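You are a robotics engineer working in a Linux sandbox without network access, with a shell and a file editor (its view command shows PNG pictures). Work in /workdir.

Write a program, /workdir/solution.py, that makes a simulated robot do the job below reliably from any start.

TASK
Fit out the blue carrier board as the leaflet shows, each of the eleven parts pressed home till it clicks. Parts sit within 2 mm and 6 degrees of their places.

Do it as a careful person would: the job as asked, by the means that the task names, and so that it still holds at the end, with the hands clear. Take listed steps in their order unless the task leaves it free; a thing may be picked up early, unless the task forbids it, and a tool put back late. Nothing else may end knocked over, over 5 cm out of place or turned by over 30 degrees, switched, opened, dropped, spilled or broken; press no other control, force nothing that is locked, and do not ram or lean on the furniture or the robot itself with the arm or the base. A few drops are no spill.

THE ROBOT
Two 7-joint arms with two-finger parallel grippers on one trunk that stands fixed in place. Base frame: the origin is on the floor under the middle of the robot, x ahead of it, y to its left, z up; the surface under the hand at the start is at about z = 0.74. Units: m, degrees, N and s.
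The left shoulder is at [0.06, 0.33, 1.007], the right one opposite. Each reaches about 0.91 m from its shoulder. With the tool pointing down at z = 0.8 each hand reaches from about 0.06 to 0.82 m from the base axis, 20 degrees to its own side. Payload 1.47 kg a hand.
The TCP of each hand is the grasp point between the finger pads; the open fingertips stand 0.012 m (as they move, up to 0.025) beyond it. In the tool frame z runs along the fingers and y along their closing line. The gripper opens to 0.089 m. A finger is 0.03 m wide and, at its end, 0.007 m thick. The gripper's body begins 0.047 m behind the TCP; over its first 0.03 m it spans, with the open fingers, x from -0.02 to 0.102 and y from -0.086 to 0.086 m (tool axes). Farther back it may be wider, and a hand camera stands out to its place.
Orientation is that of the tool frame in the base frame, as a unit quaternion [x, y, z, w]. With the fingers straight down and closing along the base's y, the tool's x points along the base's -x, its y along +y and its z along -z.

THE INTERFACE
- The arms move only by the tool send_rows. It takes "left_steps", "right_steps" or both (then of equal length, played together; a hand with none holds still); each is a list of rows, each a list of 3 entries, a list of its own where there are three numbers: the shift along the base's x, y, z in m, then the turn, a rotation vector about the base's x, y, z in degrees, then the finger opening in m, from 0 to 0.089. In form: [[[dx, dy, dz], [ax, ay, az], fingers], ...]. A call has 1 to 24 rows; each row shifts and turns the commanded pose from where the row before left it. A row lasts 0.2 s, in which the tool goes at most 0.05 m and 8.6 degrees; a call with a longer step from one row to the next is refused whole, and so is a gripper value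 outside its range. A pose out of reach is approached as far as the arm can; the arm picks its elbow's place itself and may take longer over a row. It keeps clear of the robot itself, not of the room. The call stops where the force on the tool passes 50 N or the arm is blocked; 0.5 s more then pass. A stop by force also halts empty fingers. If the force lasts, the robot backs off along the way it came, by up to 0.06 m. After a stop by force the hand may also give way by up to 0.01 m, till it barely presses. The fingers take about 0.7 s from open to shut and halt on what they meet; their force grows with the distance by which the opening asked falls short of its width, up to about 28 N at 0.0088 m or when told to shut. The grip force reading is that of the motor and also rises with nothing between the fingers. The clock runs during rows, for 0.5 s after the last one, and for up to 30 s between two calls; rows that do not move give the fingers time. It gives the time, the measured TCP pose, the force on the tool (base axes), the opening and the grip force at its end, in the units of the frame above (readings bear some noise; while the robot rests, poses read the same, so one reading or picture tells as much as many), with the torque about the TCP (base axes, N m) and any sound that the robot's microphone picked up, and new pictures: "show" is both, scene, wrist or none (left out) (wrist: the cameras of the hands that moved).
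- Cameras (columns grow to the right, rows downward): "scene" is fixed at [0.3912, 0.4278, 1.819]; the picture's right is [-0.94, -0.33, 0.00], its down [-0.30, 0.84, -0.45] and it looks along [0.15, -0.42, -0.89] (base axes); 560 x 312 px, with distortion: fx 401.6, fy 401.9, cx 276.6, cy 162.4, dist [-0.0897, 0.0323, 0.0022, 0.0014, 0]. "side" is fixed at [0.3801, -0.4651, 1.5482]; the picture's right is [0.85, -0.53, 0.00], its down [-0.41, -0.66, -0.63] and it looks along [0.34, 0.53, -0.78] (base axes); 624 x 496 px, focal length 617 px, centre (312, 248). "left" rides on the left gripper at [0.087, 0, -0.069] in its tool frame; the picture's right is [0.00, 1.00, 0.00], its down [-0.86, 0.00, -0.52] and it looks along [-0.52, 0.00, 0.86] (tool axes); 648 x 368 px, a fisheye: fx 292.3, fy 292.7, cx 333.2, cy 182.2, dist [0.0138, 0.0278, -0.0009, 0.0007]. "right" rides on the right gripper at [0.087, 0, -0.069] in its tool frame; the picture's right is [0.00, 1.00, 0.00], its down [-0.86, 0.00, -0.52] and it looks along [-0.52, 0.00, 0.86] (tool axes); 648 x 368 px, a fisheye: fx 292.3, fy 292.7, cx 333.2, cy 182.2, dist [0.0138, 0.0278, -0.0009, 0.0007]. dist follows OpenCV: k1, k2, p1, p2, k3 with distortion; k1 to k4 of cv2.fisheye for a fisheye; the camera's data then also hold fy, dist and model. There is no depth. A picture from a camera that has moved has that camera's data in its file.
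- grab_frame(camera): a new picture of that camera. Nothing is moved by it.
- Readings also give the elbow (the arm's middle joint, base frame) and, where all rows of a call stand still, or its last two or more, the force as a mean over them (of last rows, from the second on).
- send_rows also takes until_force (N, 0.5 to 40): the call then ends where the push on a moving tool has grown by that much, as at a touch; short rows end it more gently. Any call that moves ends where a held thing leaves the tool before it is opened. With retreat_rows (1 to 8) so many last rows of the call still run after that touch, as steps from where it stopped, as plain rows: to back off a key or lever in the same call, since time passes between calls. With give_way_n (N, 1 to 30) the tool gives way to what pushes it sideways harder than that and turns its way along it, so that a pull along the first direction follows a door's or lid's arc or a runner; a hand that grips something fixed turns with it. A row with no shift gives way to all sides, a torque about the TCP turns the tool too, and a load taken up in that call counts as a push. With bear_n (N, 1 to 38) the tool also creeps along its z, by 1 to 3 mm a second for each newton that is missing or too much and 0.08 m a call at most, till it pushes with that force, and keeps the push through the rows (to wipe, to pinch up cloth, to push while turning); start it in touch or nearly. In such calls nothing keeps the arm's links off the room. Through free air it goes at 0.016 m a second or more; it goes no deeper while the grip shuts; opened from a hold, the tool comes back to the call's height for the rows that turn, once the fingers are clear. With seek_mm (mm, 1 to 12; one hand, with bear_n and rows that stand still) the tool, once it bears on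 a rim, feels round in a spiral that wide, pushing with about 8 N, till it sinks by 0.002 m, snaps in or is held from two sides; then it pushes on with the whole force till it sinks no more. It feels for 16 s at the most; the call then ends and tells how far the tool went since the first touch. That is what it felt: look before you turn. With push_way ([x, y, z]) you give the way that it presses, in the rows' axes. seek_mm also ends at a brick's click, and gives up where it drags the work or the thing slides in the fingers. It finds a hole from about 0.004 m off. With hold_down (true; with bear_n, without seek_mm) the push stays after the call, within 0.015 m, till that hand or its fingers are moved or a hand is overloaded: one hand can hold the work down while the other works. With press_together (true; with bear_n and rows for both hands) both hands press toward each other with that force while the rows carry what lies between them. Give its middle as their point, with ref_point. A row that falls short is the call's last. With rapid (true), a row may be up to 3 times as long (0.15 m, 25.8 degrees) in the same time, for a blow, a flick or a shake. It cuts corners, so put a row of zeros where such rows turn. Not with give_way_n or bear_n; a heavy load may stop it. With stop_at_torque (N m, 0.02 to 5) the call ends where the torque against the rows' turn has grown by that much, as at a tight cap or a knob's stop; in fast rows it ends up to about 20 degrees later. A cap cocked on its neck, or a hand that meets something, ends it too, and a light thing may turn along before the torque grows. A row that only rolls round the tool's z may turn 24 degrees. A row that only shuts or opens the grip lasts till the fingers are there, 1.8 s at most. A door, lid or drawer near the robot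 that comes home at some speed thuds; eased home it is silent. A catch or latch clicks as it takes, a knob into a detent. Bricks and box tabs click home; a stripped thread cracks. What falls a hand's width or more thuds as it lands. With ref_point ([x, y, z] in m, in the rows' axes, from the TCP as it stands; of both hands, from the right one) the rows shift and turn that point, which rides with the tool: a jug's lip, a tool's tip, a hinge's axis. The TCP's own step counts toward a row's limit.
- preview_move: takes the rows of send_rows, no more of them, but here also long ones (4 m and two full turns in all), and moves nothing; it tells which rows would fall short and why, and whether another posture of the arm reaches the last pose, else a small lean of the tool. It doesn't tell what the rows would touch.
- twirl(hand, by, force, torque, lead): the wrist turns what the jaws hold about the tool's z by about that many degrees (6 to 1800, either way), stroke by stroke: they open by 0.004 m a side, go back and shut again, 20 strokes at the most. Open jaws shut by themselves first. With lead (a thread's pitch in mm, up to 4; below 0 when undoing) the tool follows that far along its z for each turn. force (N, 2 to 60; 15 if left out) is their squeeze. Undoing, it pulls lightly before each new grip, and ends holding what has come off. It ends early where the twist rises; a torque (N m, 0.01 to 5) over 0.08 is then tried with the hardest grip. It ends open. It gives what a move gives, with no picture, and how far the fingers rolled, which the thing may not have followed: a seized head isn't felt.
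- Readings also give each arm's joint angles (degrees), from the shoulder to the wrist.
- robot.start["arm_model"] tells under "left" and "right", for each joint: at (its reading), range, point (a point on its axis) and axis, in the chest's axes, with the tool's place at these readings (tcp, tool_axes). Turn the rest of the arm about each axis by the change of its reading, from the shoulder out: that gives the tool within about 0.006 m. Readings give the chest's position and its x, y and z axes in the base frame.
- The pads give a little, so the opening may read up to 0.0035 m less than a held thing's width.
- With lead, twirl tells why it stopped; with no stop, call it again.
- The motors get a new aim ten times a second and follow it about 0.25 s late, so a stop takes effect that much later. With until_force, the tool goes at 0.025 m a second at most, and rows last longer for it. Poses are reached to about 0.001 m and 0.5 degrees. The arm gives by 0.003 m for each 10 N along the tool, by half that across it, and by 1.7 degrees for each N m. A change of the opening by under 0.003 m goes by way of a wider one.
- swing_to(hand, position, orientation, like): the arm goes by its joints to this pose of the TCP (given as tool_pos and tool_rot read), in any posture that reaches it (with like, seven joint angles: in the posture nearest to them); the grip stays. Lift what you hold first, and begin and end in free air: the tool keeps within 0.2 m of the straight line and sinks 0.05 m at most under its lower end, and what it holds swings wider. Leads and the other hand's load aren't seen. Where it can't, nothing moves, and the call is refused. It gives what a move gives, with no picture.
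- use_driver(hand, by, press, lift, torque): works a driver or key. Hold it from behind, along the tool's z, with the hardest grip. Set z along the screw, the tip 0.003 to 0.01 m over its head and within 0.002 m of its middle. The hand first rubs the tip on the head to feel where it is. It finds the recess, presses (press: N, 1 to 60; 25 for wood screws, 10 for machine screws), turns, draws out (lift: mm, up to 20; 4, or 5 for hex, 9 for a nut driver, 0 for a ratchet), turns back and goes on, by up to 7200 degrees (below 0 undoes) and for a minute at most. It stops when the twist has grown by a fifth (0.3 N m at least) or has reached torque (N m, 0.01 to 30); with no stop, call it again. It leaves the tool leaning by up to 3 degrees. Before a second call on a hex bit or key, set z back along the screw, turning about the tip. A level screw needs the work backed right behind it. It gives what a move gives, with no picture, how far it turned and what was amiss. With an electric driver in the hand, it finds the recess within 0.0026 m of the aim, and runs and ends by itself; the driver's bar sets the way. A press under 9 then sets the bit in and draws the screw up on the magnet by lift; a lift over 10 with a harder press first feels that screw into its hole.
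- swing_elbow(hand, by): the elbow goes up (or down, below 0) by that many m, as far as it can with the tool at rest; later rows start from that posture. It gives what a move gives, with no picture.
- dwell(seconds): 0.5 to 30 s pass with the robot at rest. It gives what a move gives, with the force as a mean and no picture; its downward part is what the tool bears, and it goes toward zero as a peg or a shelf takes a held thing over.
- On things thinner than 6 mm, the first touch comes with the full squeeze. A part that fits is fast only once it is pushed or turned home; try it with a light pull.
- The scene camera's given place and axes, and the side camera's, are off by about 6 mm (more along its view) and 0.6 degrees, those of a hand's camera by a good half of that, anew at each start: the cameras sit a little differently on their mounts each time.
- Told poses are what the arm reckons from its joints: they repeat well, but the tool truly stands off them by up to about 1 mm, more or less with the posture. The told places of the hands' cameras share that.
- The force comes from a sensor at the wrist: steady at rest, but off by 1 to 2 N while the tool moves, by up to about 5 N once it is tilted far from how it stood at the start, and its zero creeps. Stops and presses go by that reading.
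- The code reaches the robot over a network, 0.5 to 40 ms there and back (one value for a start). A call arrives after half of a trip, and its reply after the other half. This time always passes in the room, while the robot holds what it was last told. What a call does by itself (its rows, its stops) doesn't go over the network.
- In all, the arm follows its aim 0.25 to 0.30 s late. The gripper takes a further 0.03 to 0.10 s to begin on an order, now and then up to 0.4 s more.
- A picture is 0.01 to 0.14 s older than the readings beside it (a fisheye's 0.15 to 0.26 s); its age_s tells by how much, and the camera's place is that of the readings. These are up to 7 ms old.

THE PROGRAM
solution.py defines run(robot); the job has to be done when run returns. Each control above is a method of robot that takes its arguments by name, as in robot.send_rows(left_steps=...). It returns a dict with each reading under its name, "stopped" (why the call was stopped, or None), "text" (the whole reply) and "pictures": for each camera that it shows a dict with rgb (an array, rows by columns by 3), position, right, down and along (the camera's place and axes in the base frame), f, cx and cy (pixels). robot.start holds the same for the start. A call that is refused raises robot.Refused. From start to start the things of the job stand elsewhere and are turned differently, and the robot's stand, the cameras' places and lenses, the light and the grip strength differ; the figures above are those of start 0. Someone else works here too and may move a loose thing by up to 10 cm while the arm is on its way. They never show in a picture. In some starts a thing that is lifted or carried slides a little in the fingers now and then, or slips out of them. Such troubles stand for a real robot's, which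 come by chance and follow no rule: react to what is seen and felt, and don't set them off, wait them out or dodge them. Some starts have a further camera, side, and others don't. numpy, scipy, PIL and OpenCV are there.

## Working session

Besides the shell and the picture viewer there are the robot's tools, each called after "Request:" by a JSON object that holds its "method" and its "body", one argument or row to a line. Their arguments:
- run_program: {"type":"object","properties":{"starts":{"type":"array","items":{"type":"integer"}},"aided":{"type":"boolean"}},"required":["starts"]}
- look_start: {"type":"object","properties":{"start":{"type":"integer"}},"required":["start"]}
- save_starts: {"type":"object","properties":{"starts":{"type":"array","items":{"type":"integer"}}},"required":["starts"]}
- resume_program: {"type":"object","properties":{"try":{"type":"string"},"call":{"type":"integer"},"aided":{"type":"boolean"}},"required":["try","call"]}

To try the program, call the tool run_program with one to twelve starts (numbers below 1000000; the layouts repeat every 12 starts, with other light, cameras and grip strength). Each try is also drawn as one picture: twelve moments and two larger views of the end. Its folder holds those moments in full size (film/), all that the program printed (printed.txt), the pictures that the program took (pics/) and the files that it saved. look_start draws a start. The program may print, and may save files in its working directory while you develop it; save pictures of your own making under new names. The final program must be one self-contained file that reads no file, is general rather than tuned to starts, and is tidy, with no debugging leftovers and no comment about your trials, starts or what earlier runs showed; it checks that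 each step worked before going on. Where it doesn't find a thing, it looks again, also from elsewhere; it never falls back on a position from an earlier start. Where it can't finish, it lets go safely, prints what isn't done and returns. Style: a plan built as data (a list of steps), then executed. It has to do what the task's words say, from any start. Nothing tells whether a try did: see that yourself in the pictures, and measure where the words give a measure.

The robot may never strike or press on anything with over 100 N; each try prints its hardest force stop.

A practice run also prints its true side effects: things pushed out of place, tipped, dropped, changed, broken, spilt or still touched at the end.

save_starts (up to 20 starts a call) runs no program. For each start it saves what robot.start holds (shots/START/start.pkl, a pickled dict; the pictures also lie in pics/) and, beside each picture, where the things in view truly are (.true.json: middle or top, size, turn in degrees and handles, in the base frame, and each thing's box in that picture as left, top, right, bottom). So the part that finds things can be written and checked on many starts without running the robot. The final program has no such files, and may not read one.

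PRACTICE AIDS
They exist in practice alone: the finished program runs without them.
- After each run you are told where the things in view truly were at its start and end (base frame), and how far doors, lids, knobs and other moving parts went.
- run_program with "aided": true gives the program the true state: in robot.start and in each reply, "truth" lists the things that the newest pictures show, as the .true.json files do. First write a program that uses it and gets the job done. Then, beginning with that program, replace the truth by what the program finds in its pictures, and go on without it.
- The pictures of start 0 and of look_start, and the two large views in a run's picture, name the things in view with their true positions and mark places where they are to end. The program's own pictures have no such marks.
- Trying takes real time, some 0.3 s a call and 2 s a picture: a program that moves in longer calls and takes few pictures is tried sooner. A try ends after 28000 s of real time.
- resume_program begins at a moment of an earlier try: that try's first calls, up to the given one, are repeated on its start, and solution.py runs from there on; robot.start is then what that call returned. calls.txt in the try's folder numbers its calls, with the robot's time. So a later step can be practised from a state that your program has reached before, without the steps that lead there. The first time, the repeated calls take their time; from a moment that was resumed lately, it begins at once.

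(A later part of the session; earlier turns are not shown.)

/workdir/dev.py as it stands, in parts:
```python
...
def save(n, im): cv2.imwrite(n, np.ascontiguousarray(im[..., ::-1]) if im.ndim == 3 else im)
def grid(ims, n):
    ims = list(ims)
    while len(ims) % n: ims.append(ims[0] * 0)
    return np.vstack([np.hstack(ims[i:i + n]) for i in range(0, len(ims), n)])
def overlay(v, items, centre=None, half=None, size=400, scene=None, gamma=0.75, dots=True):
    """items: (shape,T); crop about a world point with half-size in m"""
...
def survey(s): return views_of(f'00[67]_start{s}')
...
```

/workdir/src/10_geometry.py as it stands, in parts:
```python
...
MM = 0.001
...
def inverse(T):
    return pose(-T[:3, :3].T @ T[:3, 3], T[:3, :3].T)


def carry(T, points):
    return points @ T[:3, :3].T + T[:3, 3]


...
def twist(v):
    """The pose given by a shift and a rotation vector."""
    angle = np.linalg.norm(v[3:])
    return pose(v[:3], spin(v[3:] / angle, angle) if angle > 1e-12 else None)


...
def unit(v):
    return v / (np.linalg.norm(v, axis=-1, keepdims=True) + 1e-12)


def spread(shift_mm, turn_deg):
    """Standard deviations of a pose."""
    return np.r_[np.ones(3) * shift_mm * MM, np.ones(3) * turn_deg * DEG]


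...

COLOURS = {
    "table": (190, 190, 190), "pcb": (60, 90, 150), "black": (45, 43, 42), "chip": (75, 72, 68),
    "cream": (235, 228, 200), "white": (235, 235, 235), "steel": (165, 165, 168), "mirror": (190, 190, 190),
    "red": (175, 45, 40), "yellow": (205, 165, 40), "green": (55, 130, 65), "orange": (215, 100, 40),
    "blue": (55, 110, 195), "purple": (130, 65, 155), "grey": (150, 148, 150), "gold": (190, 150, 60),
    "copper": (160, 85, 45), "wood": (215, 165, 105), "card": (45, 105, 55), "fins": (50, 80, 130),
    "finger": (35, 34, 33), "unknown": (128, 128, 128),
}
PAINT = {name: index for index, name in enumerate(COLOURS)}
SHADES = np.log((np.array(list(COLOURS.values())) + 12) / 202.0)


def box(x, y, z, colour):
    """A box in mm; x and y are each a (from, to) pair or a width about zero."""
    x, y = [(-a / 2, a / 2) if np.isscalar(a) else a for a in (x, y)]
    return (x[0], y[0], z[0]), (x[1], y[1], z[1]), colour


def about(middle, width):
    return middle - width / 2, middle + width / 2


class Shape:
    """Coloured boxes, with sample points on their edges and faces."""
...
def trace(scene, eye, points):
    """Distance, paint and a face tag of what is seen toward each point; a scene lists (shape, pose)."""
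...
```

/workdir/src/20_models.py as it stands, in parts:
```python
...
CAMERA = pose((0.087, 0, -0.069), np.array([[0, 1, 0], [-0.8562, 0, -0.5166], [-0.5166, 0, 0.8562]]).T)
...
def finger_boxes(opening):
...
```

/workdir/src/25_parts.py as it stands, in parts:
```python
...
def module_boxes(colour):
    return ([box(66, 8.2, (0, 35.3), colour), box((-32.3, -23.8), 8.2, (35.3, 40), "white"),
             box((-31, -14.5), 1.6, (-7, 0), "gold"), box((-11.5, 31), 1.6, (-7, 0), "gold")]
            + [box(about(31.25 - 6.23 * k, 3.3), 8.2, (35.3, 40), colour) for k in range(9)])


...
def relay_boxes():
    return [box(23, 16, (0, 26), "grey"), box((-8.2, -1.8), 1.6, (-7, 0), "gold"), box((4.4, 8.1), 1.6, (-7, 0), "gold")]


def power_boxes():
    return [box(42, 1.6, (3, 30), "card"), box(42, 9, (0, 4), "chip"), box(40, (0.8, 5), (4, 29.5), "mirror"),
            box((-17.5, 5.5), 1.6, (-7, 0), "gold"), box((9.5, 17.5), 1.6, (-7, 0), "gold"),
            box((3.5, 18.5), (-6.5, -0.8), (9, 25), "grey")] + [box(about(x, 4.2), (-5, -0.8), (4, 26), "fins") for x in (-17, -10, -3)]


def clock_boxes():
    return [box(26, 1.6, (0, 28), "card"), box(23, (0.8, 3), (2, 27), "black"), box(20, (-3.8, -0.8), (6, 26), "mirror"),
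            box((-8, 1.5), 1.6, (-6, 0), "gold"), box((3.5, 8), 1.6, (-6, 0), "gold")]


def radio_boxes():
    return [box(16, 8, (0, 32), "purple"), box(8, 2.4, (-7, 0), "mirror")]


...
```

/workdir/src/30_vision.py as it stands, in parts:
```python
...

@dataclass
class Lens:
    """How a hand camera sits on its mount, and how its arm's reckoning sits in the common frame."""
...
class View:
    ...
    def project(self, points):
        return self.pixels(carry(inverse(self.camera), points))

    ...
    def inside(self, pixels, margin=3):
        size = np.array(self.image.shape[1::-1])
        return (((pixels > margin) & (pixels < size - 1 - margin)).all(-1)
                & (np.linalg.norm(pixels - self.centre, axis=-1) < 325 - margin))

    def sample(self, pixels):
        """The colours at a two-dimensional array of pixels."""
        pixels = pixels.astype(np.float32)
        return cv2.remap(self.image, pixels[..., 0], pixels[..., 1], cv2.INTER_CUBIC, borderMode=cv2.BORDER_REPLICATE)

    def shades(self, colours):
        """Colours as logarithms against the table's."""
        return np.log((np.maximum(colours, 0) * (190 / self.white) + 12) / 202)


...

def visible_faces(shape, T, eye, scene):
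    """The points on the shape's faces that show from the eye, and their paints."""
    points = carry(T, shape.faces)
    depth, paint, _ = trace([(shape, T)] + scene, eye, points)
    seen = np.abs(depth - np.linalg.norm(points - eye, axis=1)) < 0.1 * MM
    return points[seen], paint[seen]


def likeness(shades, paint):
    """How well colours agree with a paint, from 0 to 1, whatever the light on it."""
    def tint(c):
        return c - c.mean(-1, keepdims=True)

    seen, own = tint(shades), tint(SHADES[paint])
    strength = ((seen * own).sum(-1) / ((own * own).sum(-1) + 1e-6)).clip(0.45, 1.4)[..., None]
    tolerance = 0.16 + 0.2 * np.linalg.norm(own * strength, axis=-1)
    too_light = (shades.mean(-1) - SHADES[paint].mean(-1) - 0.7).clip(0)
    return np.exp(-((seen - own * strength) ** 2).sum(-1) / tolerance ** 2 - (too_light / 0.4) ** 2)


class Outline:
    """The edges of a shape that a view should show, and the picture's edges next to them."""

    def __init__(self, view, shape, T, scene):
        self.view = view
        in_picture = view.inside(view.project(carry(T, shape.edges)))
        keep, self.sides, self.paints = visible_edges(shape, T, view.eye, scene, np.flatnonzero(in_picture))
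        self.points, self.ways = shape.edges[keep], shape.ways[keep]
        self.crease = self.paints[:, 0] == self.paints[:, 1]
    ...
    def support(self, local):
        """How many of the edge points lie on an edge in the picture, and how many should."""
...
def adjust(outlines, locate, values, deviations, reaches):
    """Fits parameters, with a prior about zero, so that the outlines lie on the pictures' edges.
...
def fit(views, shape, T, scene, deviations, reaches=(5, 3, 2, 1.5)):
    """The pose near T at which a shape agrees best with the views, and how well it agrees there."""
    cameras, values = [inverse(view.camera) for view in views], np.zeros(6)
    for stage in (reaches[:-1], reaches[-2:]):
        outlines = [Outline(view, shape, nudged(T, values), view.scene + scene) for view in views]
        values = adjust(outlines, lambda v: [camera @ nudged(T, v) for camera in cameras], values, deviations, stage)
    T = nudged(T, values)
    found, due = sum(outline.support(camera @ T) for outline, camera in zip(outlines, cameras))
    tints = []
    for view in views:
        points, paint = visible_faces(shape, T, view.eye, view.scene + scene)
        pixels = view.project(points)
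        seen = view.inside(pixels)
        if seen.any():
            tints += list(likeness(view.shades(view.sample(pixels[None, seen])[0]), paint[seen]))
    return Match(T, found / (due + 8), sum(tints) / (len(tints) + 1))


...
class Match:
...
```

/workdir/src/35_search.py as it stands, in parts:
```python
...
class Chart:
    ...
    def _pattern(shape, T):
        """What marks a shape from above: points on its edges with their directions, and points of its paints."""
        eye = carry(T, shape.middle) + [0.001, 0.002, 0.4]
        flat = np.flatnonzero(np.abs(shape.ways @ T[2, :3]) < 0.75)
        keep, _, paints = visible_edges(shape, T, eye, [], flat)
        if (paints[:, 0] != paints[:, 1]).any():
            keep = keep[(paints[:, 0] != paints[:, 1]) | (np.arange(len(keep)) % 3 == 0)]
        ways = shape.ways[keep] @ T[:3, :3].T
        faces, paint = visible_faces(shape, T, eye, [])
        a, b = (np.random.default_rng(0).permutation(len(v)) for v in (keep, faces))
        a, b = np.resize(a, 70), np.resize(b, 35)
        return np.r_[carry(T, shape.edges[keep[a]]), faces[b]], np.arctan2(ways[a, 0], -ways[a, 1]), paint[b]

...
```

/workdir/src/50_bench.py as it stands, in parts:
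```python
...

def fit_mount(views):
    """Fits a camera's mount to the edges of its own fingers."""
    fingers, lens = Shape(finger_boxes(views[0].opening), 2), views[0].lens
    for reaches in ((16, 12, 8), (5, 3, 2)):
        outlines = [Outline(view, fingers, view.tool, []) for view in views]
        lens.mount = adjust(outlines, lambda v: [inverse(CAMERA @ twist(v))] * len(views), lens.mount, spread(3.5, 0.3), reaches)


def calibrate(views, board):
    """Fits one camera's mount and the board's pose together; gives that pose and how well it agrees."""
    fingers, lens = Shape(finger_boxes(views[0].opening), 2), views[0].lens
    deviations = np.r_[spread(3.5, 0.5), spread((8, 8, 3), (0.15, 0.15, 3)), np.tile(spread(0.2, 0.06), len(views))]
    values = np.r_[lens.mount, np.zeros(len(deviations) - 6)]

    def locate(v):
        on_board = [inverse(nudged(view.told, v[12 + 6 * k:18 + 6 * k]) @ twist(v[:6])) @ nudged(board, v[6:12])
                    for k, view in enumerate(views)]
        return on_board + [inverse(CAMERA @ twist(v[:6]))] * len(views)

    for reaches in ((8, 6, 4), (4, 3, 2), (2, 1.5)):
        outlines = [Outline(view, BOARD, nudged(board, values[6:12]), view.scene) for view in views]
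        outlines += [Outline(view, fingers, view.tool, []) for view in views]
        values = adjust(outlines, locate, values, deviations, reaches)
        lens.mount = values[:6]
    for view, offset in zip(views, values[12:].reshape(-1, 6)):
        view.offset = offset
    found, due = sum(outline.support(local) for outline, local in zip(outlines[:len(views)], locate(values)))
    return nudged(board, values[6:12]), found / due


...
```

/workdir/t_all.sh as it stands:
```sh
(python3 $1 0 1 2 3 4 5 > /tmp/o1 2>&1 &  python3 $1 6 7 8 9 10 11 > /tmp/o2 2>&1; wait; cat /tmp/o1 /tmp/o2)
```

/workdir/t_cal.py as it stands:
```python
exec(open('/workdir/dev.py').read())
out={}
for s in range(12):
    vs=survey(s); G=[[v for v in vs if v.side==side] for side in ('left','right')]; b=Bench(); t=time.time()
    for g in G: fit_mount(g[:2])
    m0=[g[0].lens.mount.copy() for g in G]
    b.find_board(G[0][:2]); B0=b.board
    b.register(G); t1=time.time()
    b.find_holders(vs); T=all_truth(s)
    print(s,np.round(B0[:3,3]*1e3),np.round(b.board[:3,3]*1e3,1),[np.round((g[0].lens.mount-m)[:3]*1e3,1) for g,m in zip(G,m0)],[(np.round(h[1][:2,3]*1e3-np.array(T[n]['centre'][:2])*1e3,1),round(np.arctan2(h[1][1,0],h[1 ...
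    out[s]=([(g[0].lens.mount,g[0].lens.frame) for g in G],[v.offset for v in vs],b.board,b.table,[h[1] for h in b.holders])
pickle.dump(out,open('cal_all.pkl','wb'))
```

View /workdir/v/a.png

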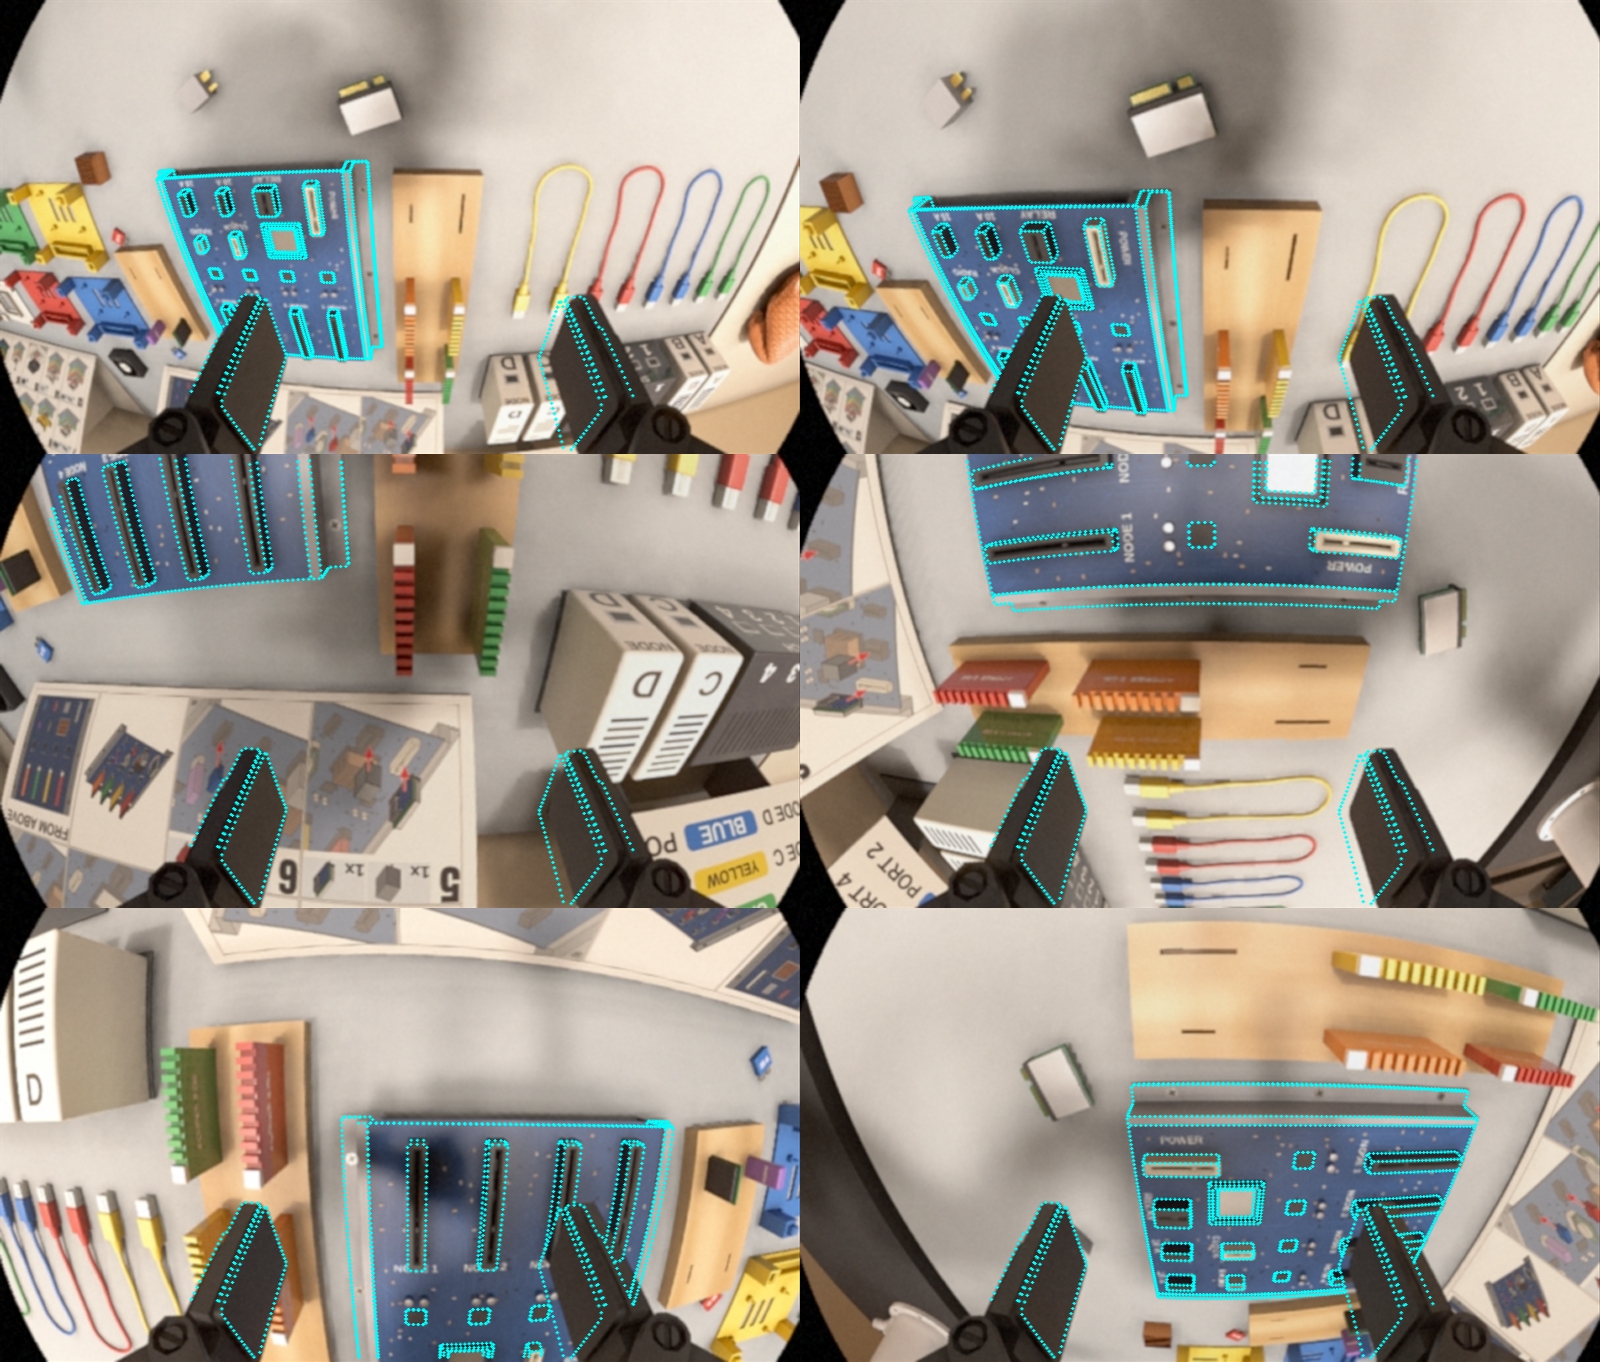

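```bash
cd /workdir; python3 - <<'E'
import re
def sub(f,a,b):
    s=open(f).read(); assert s.count(a)==1,(f,a,s.count(a)); open(f,'w').write(s.replace(a,b))
f='src/50_bench.py'
s=open(f).read()
i,j=s.index('def fit_mount'),s.index('def calibrate')
s=s[:i]+'''def fit_mount(views):
    """Fits a camera's mount to the edges of its own fingers."""
    fingers, lens = Shape(finger_boxes(views[0].opening), 2), views[0].lens
    outlines, tries = [Outline(view, fingers, view.tool, []) for view in views], []

    def locate(v):
        return [inverse(CAMERA @ twist(v))] * len(views)

    for x, y in itertools.product((-5, 0, 5), repeat=2):
        mount = adjust(outlines, locate, np.array([x, y, 0, 0, 0, 0]) * MM, spread(3.5, 0.3), (10, 8, 5, 3, 2))
        tries.append((sum(outline.support(locate(mount)[0])[0] for outline in outlines), mount))
    lens.mount = max(tries, key=lambda entry: entry[0])[1]


'''+s[j:]
open(f,'w').write(s)

f='src/10_geometry.py'
s=open(f).read()
i,j=s.index('COLOURS = {'),s.index('PAINT = ')
s=s[:i]+'''COLOURS = {
    "table": (190, 190, 190), "pcb": (72, 93, 142), "black": (46, 46, 46), "chip": (75, 74, 74),
    "cream": (225, 218, 200), "white": (240, 245, 250), "steel": (160, 160, 160), "mirror": (200, 202, 205),
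    "red": (200, 80, 70), "yellow": (225, 205, 90), "green": (85, 160, 90), "orange": (225, 145, 85),
    "blue": (85, 126, 205), "purple": (145, 98, 172), "grey": (150, 149, 148), "gold": (185, 155, 85),
    "copper": (165, 102, 66), "wood": (207, 163, 109), "card": (66, 108, 72), "navy": (61, 82, 138),
    "finger": (35, 34, 33), "unknown": (128, 128, 128),
}
'''+s[j:]
open(f,'w').write(s)
sub('src/25_parts.py','"fins"','"navy"')
sub('src/25_parts.py','box(66, 8.2, (0, 35.3), colour), box((-32.3, -23.8), 8.2, (35.3, 40), "white")','box((-32.7, 33), 8, (0, 35.6), colour), box((-32.5, -23.8), 8, (35.6, 40), "white")')
sub('src/25_parts.py','box(about(31.25 - 6.23 * k, 3.3), 8.2, (35.3, 40), colour)','box(about(31.2 - 6.23 * k, 3.4), 8, (35.6, 40), colour)')
sub('src/25_parts.py','box(23, 16, (0, 26), "grey")','box(22.6, 15.6, (0, 25.9), "grey")')
sub('src/25_parts.py','box(16, 8, (0, 32), "purple")','box(15.6, 7.7, (0, 31.8), "purple")')
sub('src/25_parts.py','box(42, 9, (0, 4), "chip")','box(42, 10, (0, 4), "chip")')
sub('src/25_parts.py','box((3.5, 18.5), (-6.5, -0.8), (9, 25), "grey")] + [box(about(x, 4.2), (-5, -0.8), (4, 26), "navy") for x in (-17, -10, -3)]','box((3.8, 18.2), (-6.5, -0.8), (9, 25), "grey")] + [box(about(x, 4), (-5.2, -0.8), (4, 26), "navy") for x in (-16.7, -9.7, -2.7)]')
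sub('src/25_parts.py','''box(26, 1.6, (0, 28), "card"), box(23, (0.8, 3), (2, 27), "black"), box(20, (-3.8, -0.8), (6, 26), "mirror"),
''','''box(26, 1.6, (3, 28), "card"), box(26, 6, (0, 3), "black"), box(23.6, (0.8, 3), (3, 27), "black"),
            box(19, (-3.8, -0.8), (9, 23), "unknown"), box(12, (-3.8, -0.8), (6, 26), "unknown"),
''')
f='src/30_vision.py'
s=open(f).read()
i,j=s.index('def visible_faces'),s.index('class Outline')
s=s[:i]+'''def visible_faces(shape, T, eye, scene):
    """The points on the shape's faces that show from the eye, their paints, and which of them face upward."""
    points = carry(T, shape.faces)
    depth, paint, tag = trace([(shape, T)] + scene, eye, points)
    seen = (np.abs(depth - np.linalg.norm(points - eye, axis=1)) < 0.1 * MM) & (paint != PAINT["unknown"])
    return points[seen], paint[seen], np.abs(T[2, tag[seen] % 3]) > 0.7


def likeness(shades, paint, slack=1.0):
    """How well colours agree with a paint, from 0 to 1; glare may pale a colour, but does not change its hue."""
    seen, own = shades @ TINT, SHADES[paint] @ TINT
    chroma = np.linalg.norm(own, axis=-1)
    along = (seen * unit(own)).sum(-1).clip(0.6 * chroma, 1.6 * chroma)
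    tolerance = slack * np.where(chroma > 0.15, 0.04 + 0.17 * along, 0.17)
    lighter = shades.mean(-1) - SHADES[paint].mean(-1)
    return np.exp(-((seen - unit(own) * along[..., None]) ** 2).sum(-1) / tolerance ** 2
                  - ((lighter - lighter.clip(-0.6 - 0.3 * slack, 0.65)) / 0.4) ** 2)


'''+s[j:]
i,j=s.index('    tints = []'),s.index('@dataclass\nclass Match')
s=s[:i]+'''    alike, total = 0.0, 1.0
    for view in views:
        points, paint, upward = visible_faces(shape, T, view.eye, view.scene + scene)
        pixels = view.project(points)
        if len(pixels):
            weights = view.inside(pixels) * np.where(upward, 1.0, 0.15)
            alike += weights @ likeness(view.shades(view.sample(pixels[None])[0]), paint, np.where(upward, 1.0, 2.2))
            total += weights.sum()
    return Match(T, found / (due + 8), alike / total)


'''+s[j:]
open(f,'w').write(s)
sub('src/10_geometry.py','SHADES = np.log((np.array(list(COLOURS.values())) + 12) / 202.0)\n','SHADES = np.log((np.array(list(COLOURS.values())) + 12) / 202.0)\nTINT = unit(np.array([[2, -1, -1], [0, 1, -1]])).T\n')
sub('src/35_search.py','faces, paint = visible_faces(shape, T, eye, [])','faces, paint, _ = visible_faces(shape, T, eye, [])')
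E
sed -i 's/fit_mount(g\[:2\])/fit_mount(g[:2])/' t_cal.py; time python3 t_cal.py; time bash t_all.sh t_ref.py
```

```text
0 [636.  10. 758.] [637.2  10.7 759.5] [array([-0. , -0.2,  0.1]), array([-0.6, -0.7,  0.4])] [(array([0.1, 0.6]), np.float64(-0.3)), (array([0.3, 0. ]), np.float64(0.4))] 2 0.64 0.9 5.4 1.4 [0.951, 0.008, 0.873] -90.0
1 [637. -39. 759.] [636.8 -39.9 759.4] [array([ 0.2, -0.2,  0.1]), array([-0.1, -0.2,  0.1])] [(array([-0.1, -0.4]), np.float64(-0.0)), (array([0.4, 0.4]), np.float64(0.0))] 2 0.65 0.89 4.2 1.2 [0.95, -0.083, 0.873] -90.0
2 [585.   9. 759.] [586.8  10.4 759.4] [array([-0.4, -0.8,  0.4]), array([ 0.7, -0.6,  0.3])] [(array([-0.1,  0.8]), np.float64(0.5)), (array([0.2, 0.4]), np.float64(0.2))] 2 0.65 0.88 4.8 1.3 [0.891, 0.01, 0.873] -90.0
3 [589.  11. 760.] [587.3  10.  759.3] [array([ 0.1,  0.9, -0.4]), array([ 0. , -0.5,  0.2])] [(array([-0. , -0.5]), np.float64(-0.4)), (array([ 0.6, -0.5]), np.float64(0.3))] 2 0.69 0.89 4.7 1.3 [0.891, 0.01, 0.873] -90.0
4 [586.  60. 758.] [587.2  59.6 759.4] [array([ 0.3, -0.3,  0.1]), array([ 0. , -0.2,  0.1])] [(array([ 0.8, -0.8]), np.float64(-0.2)), (array([-0.1, -0.9]), np.float64(-0.1))] 2 0.68 0.89 4.7 1.3 [0.89, 0.045, 0.873] -90.0
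5 [585. -91. 759.] [586.8 -89.5 759.1] [array([-0.5, -0.3,  0.1]), array([ 0.1,  0.1, -0.1])] [(array([0.2, 0.5]), np.float64(0.0)), (array([-0.5,  0.3]), np.float64(0.2))] 2 0.63 0.9 4.7 1.3 [0.884, -0.107, 0.873] -92.0
6 [587. -39. 760.] [587.1 -40.3 759.3] [array([ 0.2,  0. , -0.1]), array([ 0.3,  0.2, -0.1])] [(array([-0.2, -1. ]), np.float64(-0.3)), (array([ 0.2, -0.5]), np.float64(0.3))] 2 0.61 0.91 4.3 1.3 [0.891, -0.054, 0.873] -91.0
7 [585.   9. 758.] [587.1  10.2 759.3] [array([-0.6, -0.6,  0.3]), array([-0.7, -0.7,  0.3])] [(array([ 0.5, -0.1]), np.float64(-0.1)), (array([-0.1,  0.3]), np.float64(-0.1))] 2 0.62 0.92 4.6 1.3 [0.9, -0.004, 0.873] -89.0
8 [587. -39. 759.] [587.2 -38.9 759.4] [array([ 0.7,  0.2, -0.1]), array([-1. , -0.2,  0.1])] [(array([0.2, 1.3]), np.float64(0.2)), (array([0.5, 1. ]), np.float64(0.3))] 2 0.64 0.79 4.8 1.1 [0.875, -0.058, 0.873] -90.0
9 [587. -41. 759.] [587.1 -39.9 759.3] [array([-0.5, -0. , -0. ]), array([-0.2, -0.1,  0. ])] [(array([-0.3, -0.2]), np.float64(-0.5)), (array([ 0.2, -0.3]), np.float64(-0.0))] 2 0.69 0.88 4.8 1.2 [0.891, -0.04, 0.873] -90.0
10 [580. -43. 762.] [585.3 -42.  759.9] [array([-1.5,  0.7,  0.8]), array([-0.6, -0.1,  0. ])] [(array([ -56.9, -327.1]), np.float64(-174.3)), (array([-81.8, 318.7]), np.float64(174.5))] 2 0.38 0.84 4.6 1.0 [0.883, -0.073, 0.873] -92.0
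11 [586. -40. 760.] [587.2 -38.7 759.2] [array([-0.3, -0. , -0. ]), array([ 0.4, -0.6,  0.8])] [(array([0.5, 1.3]), np.float64(0.1)), (array([0.4, 1.5]), np.float64(179.9))] 2 0.68 0.91 4.7 1.3 [0.899, -0.05, 0.873] -89.0
0: rede [-0.3  0.9  0.2] 0.67*0.82 | yele [0.3 0.6 0.5] 0.57*0.84 | gree [0.3 0.8 0.4] 0.71*0.50 | orae [-0.   0.6  0.1] 0.61*0.95 | coor [ 0.8  0.6 -0.5] 0.60*0.88 | rado [0.7 0.7 0.8] 0.47*0.45 | clok [0.1 0.  0.3] 0.56*0.37 | rely [-0.   1.2 -0.6] 0.58*0.95 | powe [ 0.2  0.5 -1.6] 0.57*0.74 | blue [ 0.3  0.6 -0.8] 0.67*0.81 | rede [ 0.4  0.6 -0.7] 0.64*0.80 |
1: rede [-0.6  0.5  0.1] 0.67*0.87 | yele [-0.9 -0.3  0.4] 0.56*0.80 | gree [-0.1  0.5  0.3] 0.70*0.57 | orae [-0.4 -0.2  0.2] 0.60*0.96 | coor [ 0.6 -0.6 -0.5] 0.60*0.74 | rado [0.1 0.2 0.7] 0.49*0.46 | clok [ 0.1 -0.3 -1.6] 0.55*0.53 | rely [ 0.2  0.2 -0.1] 0.39*0.93 | powe [-0.2 -0.4 -0.1] 0.53*0.67 | blue [ 0.4 -0.7 -0.4] 0.63*0.78 | rede [-0.3 -0.3 -0.4] 0.56*0.66 |
2: rede [-0.8 -0.1  0.2] 0.69*0.82 | yele [-0.4 -0.3  0.5] 0.61*0.76 | gree [-0.4  0.   0.3] 0.67*0.51 | orae [-0.6 -0.2 -0. ] 0.59*0.94 | coor [-0.5  0.3 -1. ] 0.65*0.77 | rado [-0.6  0.5 -0.3] 0.50*0.57 | clok [-0.3  0.  -0.1] 0.51*0.37 | rely [ 0.5 -0.3 -0.3] 0.47*0.95 | powe [-0.1  0.4  0.3] 0.54*0.68 | blue [-0.4 -0.3 -0.2] 0.65*0.69 | rede [-0.3 -0.1 -0.4] 0.68*0.81 |
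3: rede [-0.   0.1  0.2] 0.67*0.83 | yele [ 0.  -0.6  0.3] 0.59*0.69 | gree [-0.1  0.1  0.3] 0.69*0.52 | orae [ 0.4 -0.6 -0. ] 0.64*0.91 | coor [ 0.3 -0.2 -0.7] 0.74*0.62 | rado [0.5 0.4 0.2] 0.54*0.53 | clok [ 0.5 -0.1 -1. ] 0.61*0.45 | rely [ 0.2 -0.6 -0.5] 0.51*0.95 | powe [ 0.7 -0.6 -1.4] 0.64*0.76 | blue [ 0.8 -0.9 -0.8] 0.72*0.81 | rede [-0.  -0.3 -1. ] 0.70*0.74 |
4: rede [ 0.4 -0.2  0.2] 0.61*0.76 | yele [ 0.2 -0.6  0.3] 0.50*0.61 | gree [ 0.  -0.2  0.3] 0.62*0.43 | orae [ 0.6 -0.6  0. ] 0.56*0.89 | coor [ 0.8 -1.  -0.5] 0.60*0.61 | rado [ 0.5 -0.8  0.3] 0.50*0.53 | clok [ 0.4 -0.4 -1.2] 0.64*0.56 | rely [ 0.7 -1.  -1.4] 0.51*0.93 | powe [ 0.6 -0.4 -0.8] 0.55*0.74 | blue [-0.  -0.6 -0.8] 0.65*0.77 | rede [ 0.6 -0.6 -1.3] 0.71*0.73 |
5: rede [-0.3  0.7  0.1] 0.65*0.84 | yele [-0.2  0.6  0.4] 0.54*0.76 | gree [-0.2  0.7  0.3] 0.69*0.55 | orae [-0.1  0.5  0. ] 0.61*0.94 | coor [-0.4  0.3 -0.2] 0.61*0.78 | rado [ 0.1 -0.4  0.2] 0.49*0.52 | clok [-0.6  0.3  0.7] 0.56*0.36 | rely [ 0.4  0.9 -0.7] 0.49*0.93 | powe [ 0.1 -0.5 -0.1] 0.55*0.66 | blue [ 0.1  0.7 -1.4] 0.66*0.85 | rede [-0.6  0.1 -0.3] 0.57*0.65 |
6: rede [-0.4 -0.3  0.2] 0.70*0.83 | yele [-0.3 -1.   0.3] 0.61*0.72 | gree [-0.4 -0.1  0.2] 0.68*0.45 | orae [-0.1 -1.   0. ] 0.61*0.92 | coor [ 0.6 -0.6 -1. ] 0.68*0.80 | rado [ 0.3 -0.3  0.4] 0.55*0.57 | clok [ 0.2 -0.6 -0.1] 0.54*0.31 | rely [ 1.1  0.6 -1.2] 0.51*0.94 | powe [-0.2 -0.7 -1. ] 0.59*0.73 | blue [ 0.6 -0.7 -0.3] 0.64*0.81 | rede [-0.1 -0.5 -0.4] 0.63*0.64 |
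7: rede [-0.4  0.5  0.2] 0.68*0.81 | yele [-0.  -0.5  0.3] 0.60*0.76 | gree [0.4 0.4 0.2] 0.64*0.47 | orae [ 0.3 -0.3 -0.1] 0.60*0.95 | coor [ 0.8 -0.5 -0.2] 0.64*0.80 | rado [-0.  -0.5 -0.4] 0.46*0.61 | clok [0.4 0.  0.4] 0.56*0.33 | rely [ 0.7  0.2 -1.2] 0.45*0.93 | powe [ 0.9 -0.2 -1. ] 0.55*0.76 | blue [ 0.1  0.1 -1. ] 0.59*0.85 | rede [-0.2  0.2 -0.8] 0.69*0.82 |
8: rede [-0.3  1.6  0.3] 0.69*0.85 | yele [-0.3  1.3  0.6] 0.59*0.81 | gree [-0.4  1.5  0.6] 0.68*0.58 | orae [-0.1  1.2  0.2] 0.63*0.91 | coor [ 0.4  0.6 -0.6] 0.65*0.66 | rado [ 0.2  1.  -0.6] 0.46*0.55 | clok [-0.2  1.   0.1] 0.55*0.36 | rely [-0.1  0.5 -0.5] 0.50*0.96 | powe [-0.5  1.4  0.5] 0.16*0.71 | blue [ 0.   0.2 -1.1] 0.65*0.62 | rede [-0.1  0.8 -1.1] 0.62*0.62 |
9: rede [ 0.4 -0.2  0.1] 0.66*0.81 | yele [ 0.1 -0.4  0.3] 0.63*0.76 | gree [ 0.  -0.3  0.3] 0.67*0.48 | orae [ 0.6 -0.3 -0. ] 0.65*0.93 | coor [-0.2  0.  -0.5] 0.59*0.80 | rado [-0.5 -0.6  0.4] 0.50*0.56 | clok [-0.1 -0.   0.6] 0.58*0.37 | rely [ 0.1  0.3 -1. ] 0.43*0.89 | powe [-0.2  0.2 -1.2] 0.57*0.74 | blue [-0.3 -1.2 -0.7] 0.69*0.85 | rede [ 0.   0.1 -1.1] 0.68*0.80 |
Traceback (most recent call last):
  File "/workdir/t_ref.py", line 15, in <module>
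    m=max(out,key=lambda m:m.edges*(0.3+m.colour)); p.pose=m.pose
ValueError: max() iterable argument is empty
real	1m13.390s
user	1m31.093s
sys	0m0.810s

real	0m38.883s
user	1m1.916s
sys	0m0.363s
```

```bash
cd /workdir; cat > /tmp/a.py <<'E'
exec(open('/workdir/dev.py').read())
s=10
vs=survey(s); views=[v for v in vs if v.side=='left']
print([v.opening for v in vs],views[0].focal,views[0].centre,views[0].bend)
fingers, lens = Shape(finger_boxes(views[0].opening), 2), views[0].lens
outlines, tries = [Outline(view, fingers, view.tool, []) for view in views], []
def locate(v): return [inverse(CAMERA @ twist(v))] * len(views)
for x, y,z in itertools.product((-8,-4, 0, 4,8),(-8,-4, 0, 4,8),(-6,0,6)):
    mount = adjust(outlines, locate, np.array([x, y, z, 0, 0, 0]) * MM, spread(3.5, 0.3), (6, 5, 3, 2))
    tries.append((sum(outline.support(locate(mount)[0])[0] for outline in outlines), mount,(x,y,z)))
tries.sort(key=lambda e:-e[0])
for t in tries[:14]: print(round(t[0]),t[1]*1e3,t[2])
lens.mount=tries[0][1]
save('v/a.png',grid([overlay(v,[(fingers,v.tool)],size=800) for v in views[:2]],2))
E
python3 /tmp/a.py
```

```text
[0.0889, 0.0889, 0.0889, 0.0889, 0.0889, 0.0889, 0.0889, 0.0889, 0.0889, 0.0889, 0.0889, 0.0889] [292.3 292.7] [333.2 182.2] [ 0.0138  0.0278 -0.0009  0.0007]
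606 [-2.316  -0.7192  8.828   0.0055  0.7914 -1.031 ] (-4, 0, 6)
517 [-0.6609 -0.1414  7.9239  2.092  -4.7464 13.1704] (0, 0, 6)
328 [ 1.8407 -1.4441  2.0369  1.5243 -4.7328  7.7196] (0, 0, 0)
315 [-0.3275 -3.2933  2.939  -1.2966  3.1452 -0.9492] (0, -4, 0)
303 [ -0.8687  -4.6211   4.8513  -5.8465  -2.0971 -15.0995] (0, -4, 6)
302 [-0.8412  4.4721  0.2585  3.6644 -2.4587 13.6526] (0, 4, 0)
285 [-4.4605 -3.3758  2.379   1.1209 -3.2122 -0.0809] (-4, -4, 0)
267 [ -3.8093   5.3256  -1.0017   3.1471   2.0808 -19.1858] (-4, 4, 0)
252 [ -1.2123  -5.9402   7.0508  -6.267   -4.6461 -22.5628] (0, -8, 6)
247 [-3.2616 -4.3128  5.4909 -1.6801  1.9878 16.0457] (-4, -4, 6)
236 [-2.6035 -7.2457  4.6829  3.3054  5.3715 16.779 ] (-4, -8, 6)
236 [-0.5604  0.619  -3.7561 -4.2643  3.8213 -3.2201] (0, 0, -6)
234 [-7.6086 -2.6848 -2.2864 -0.9341 -1.493   2.3919] (-8, -4, 0)
233 [ 4.3575 -2.2249 -4.6196  1.3342 -1.7612  2.7824] (4, 0, -6)
```

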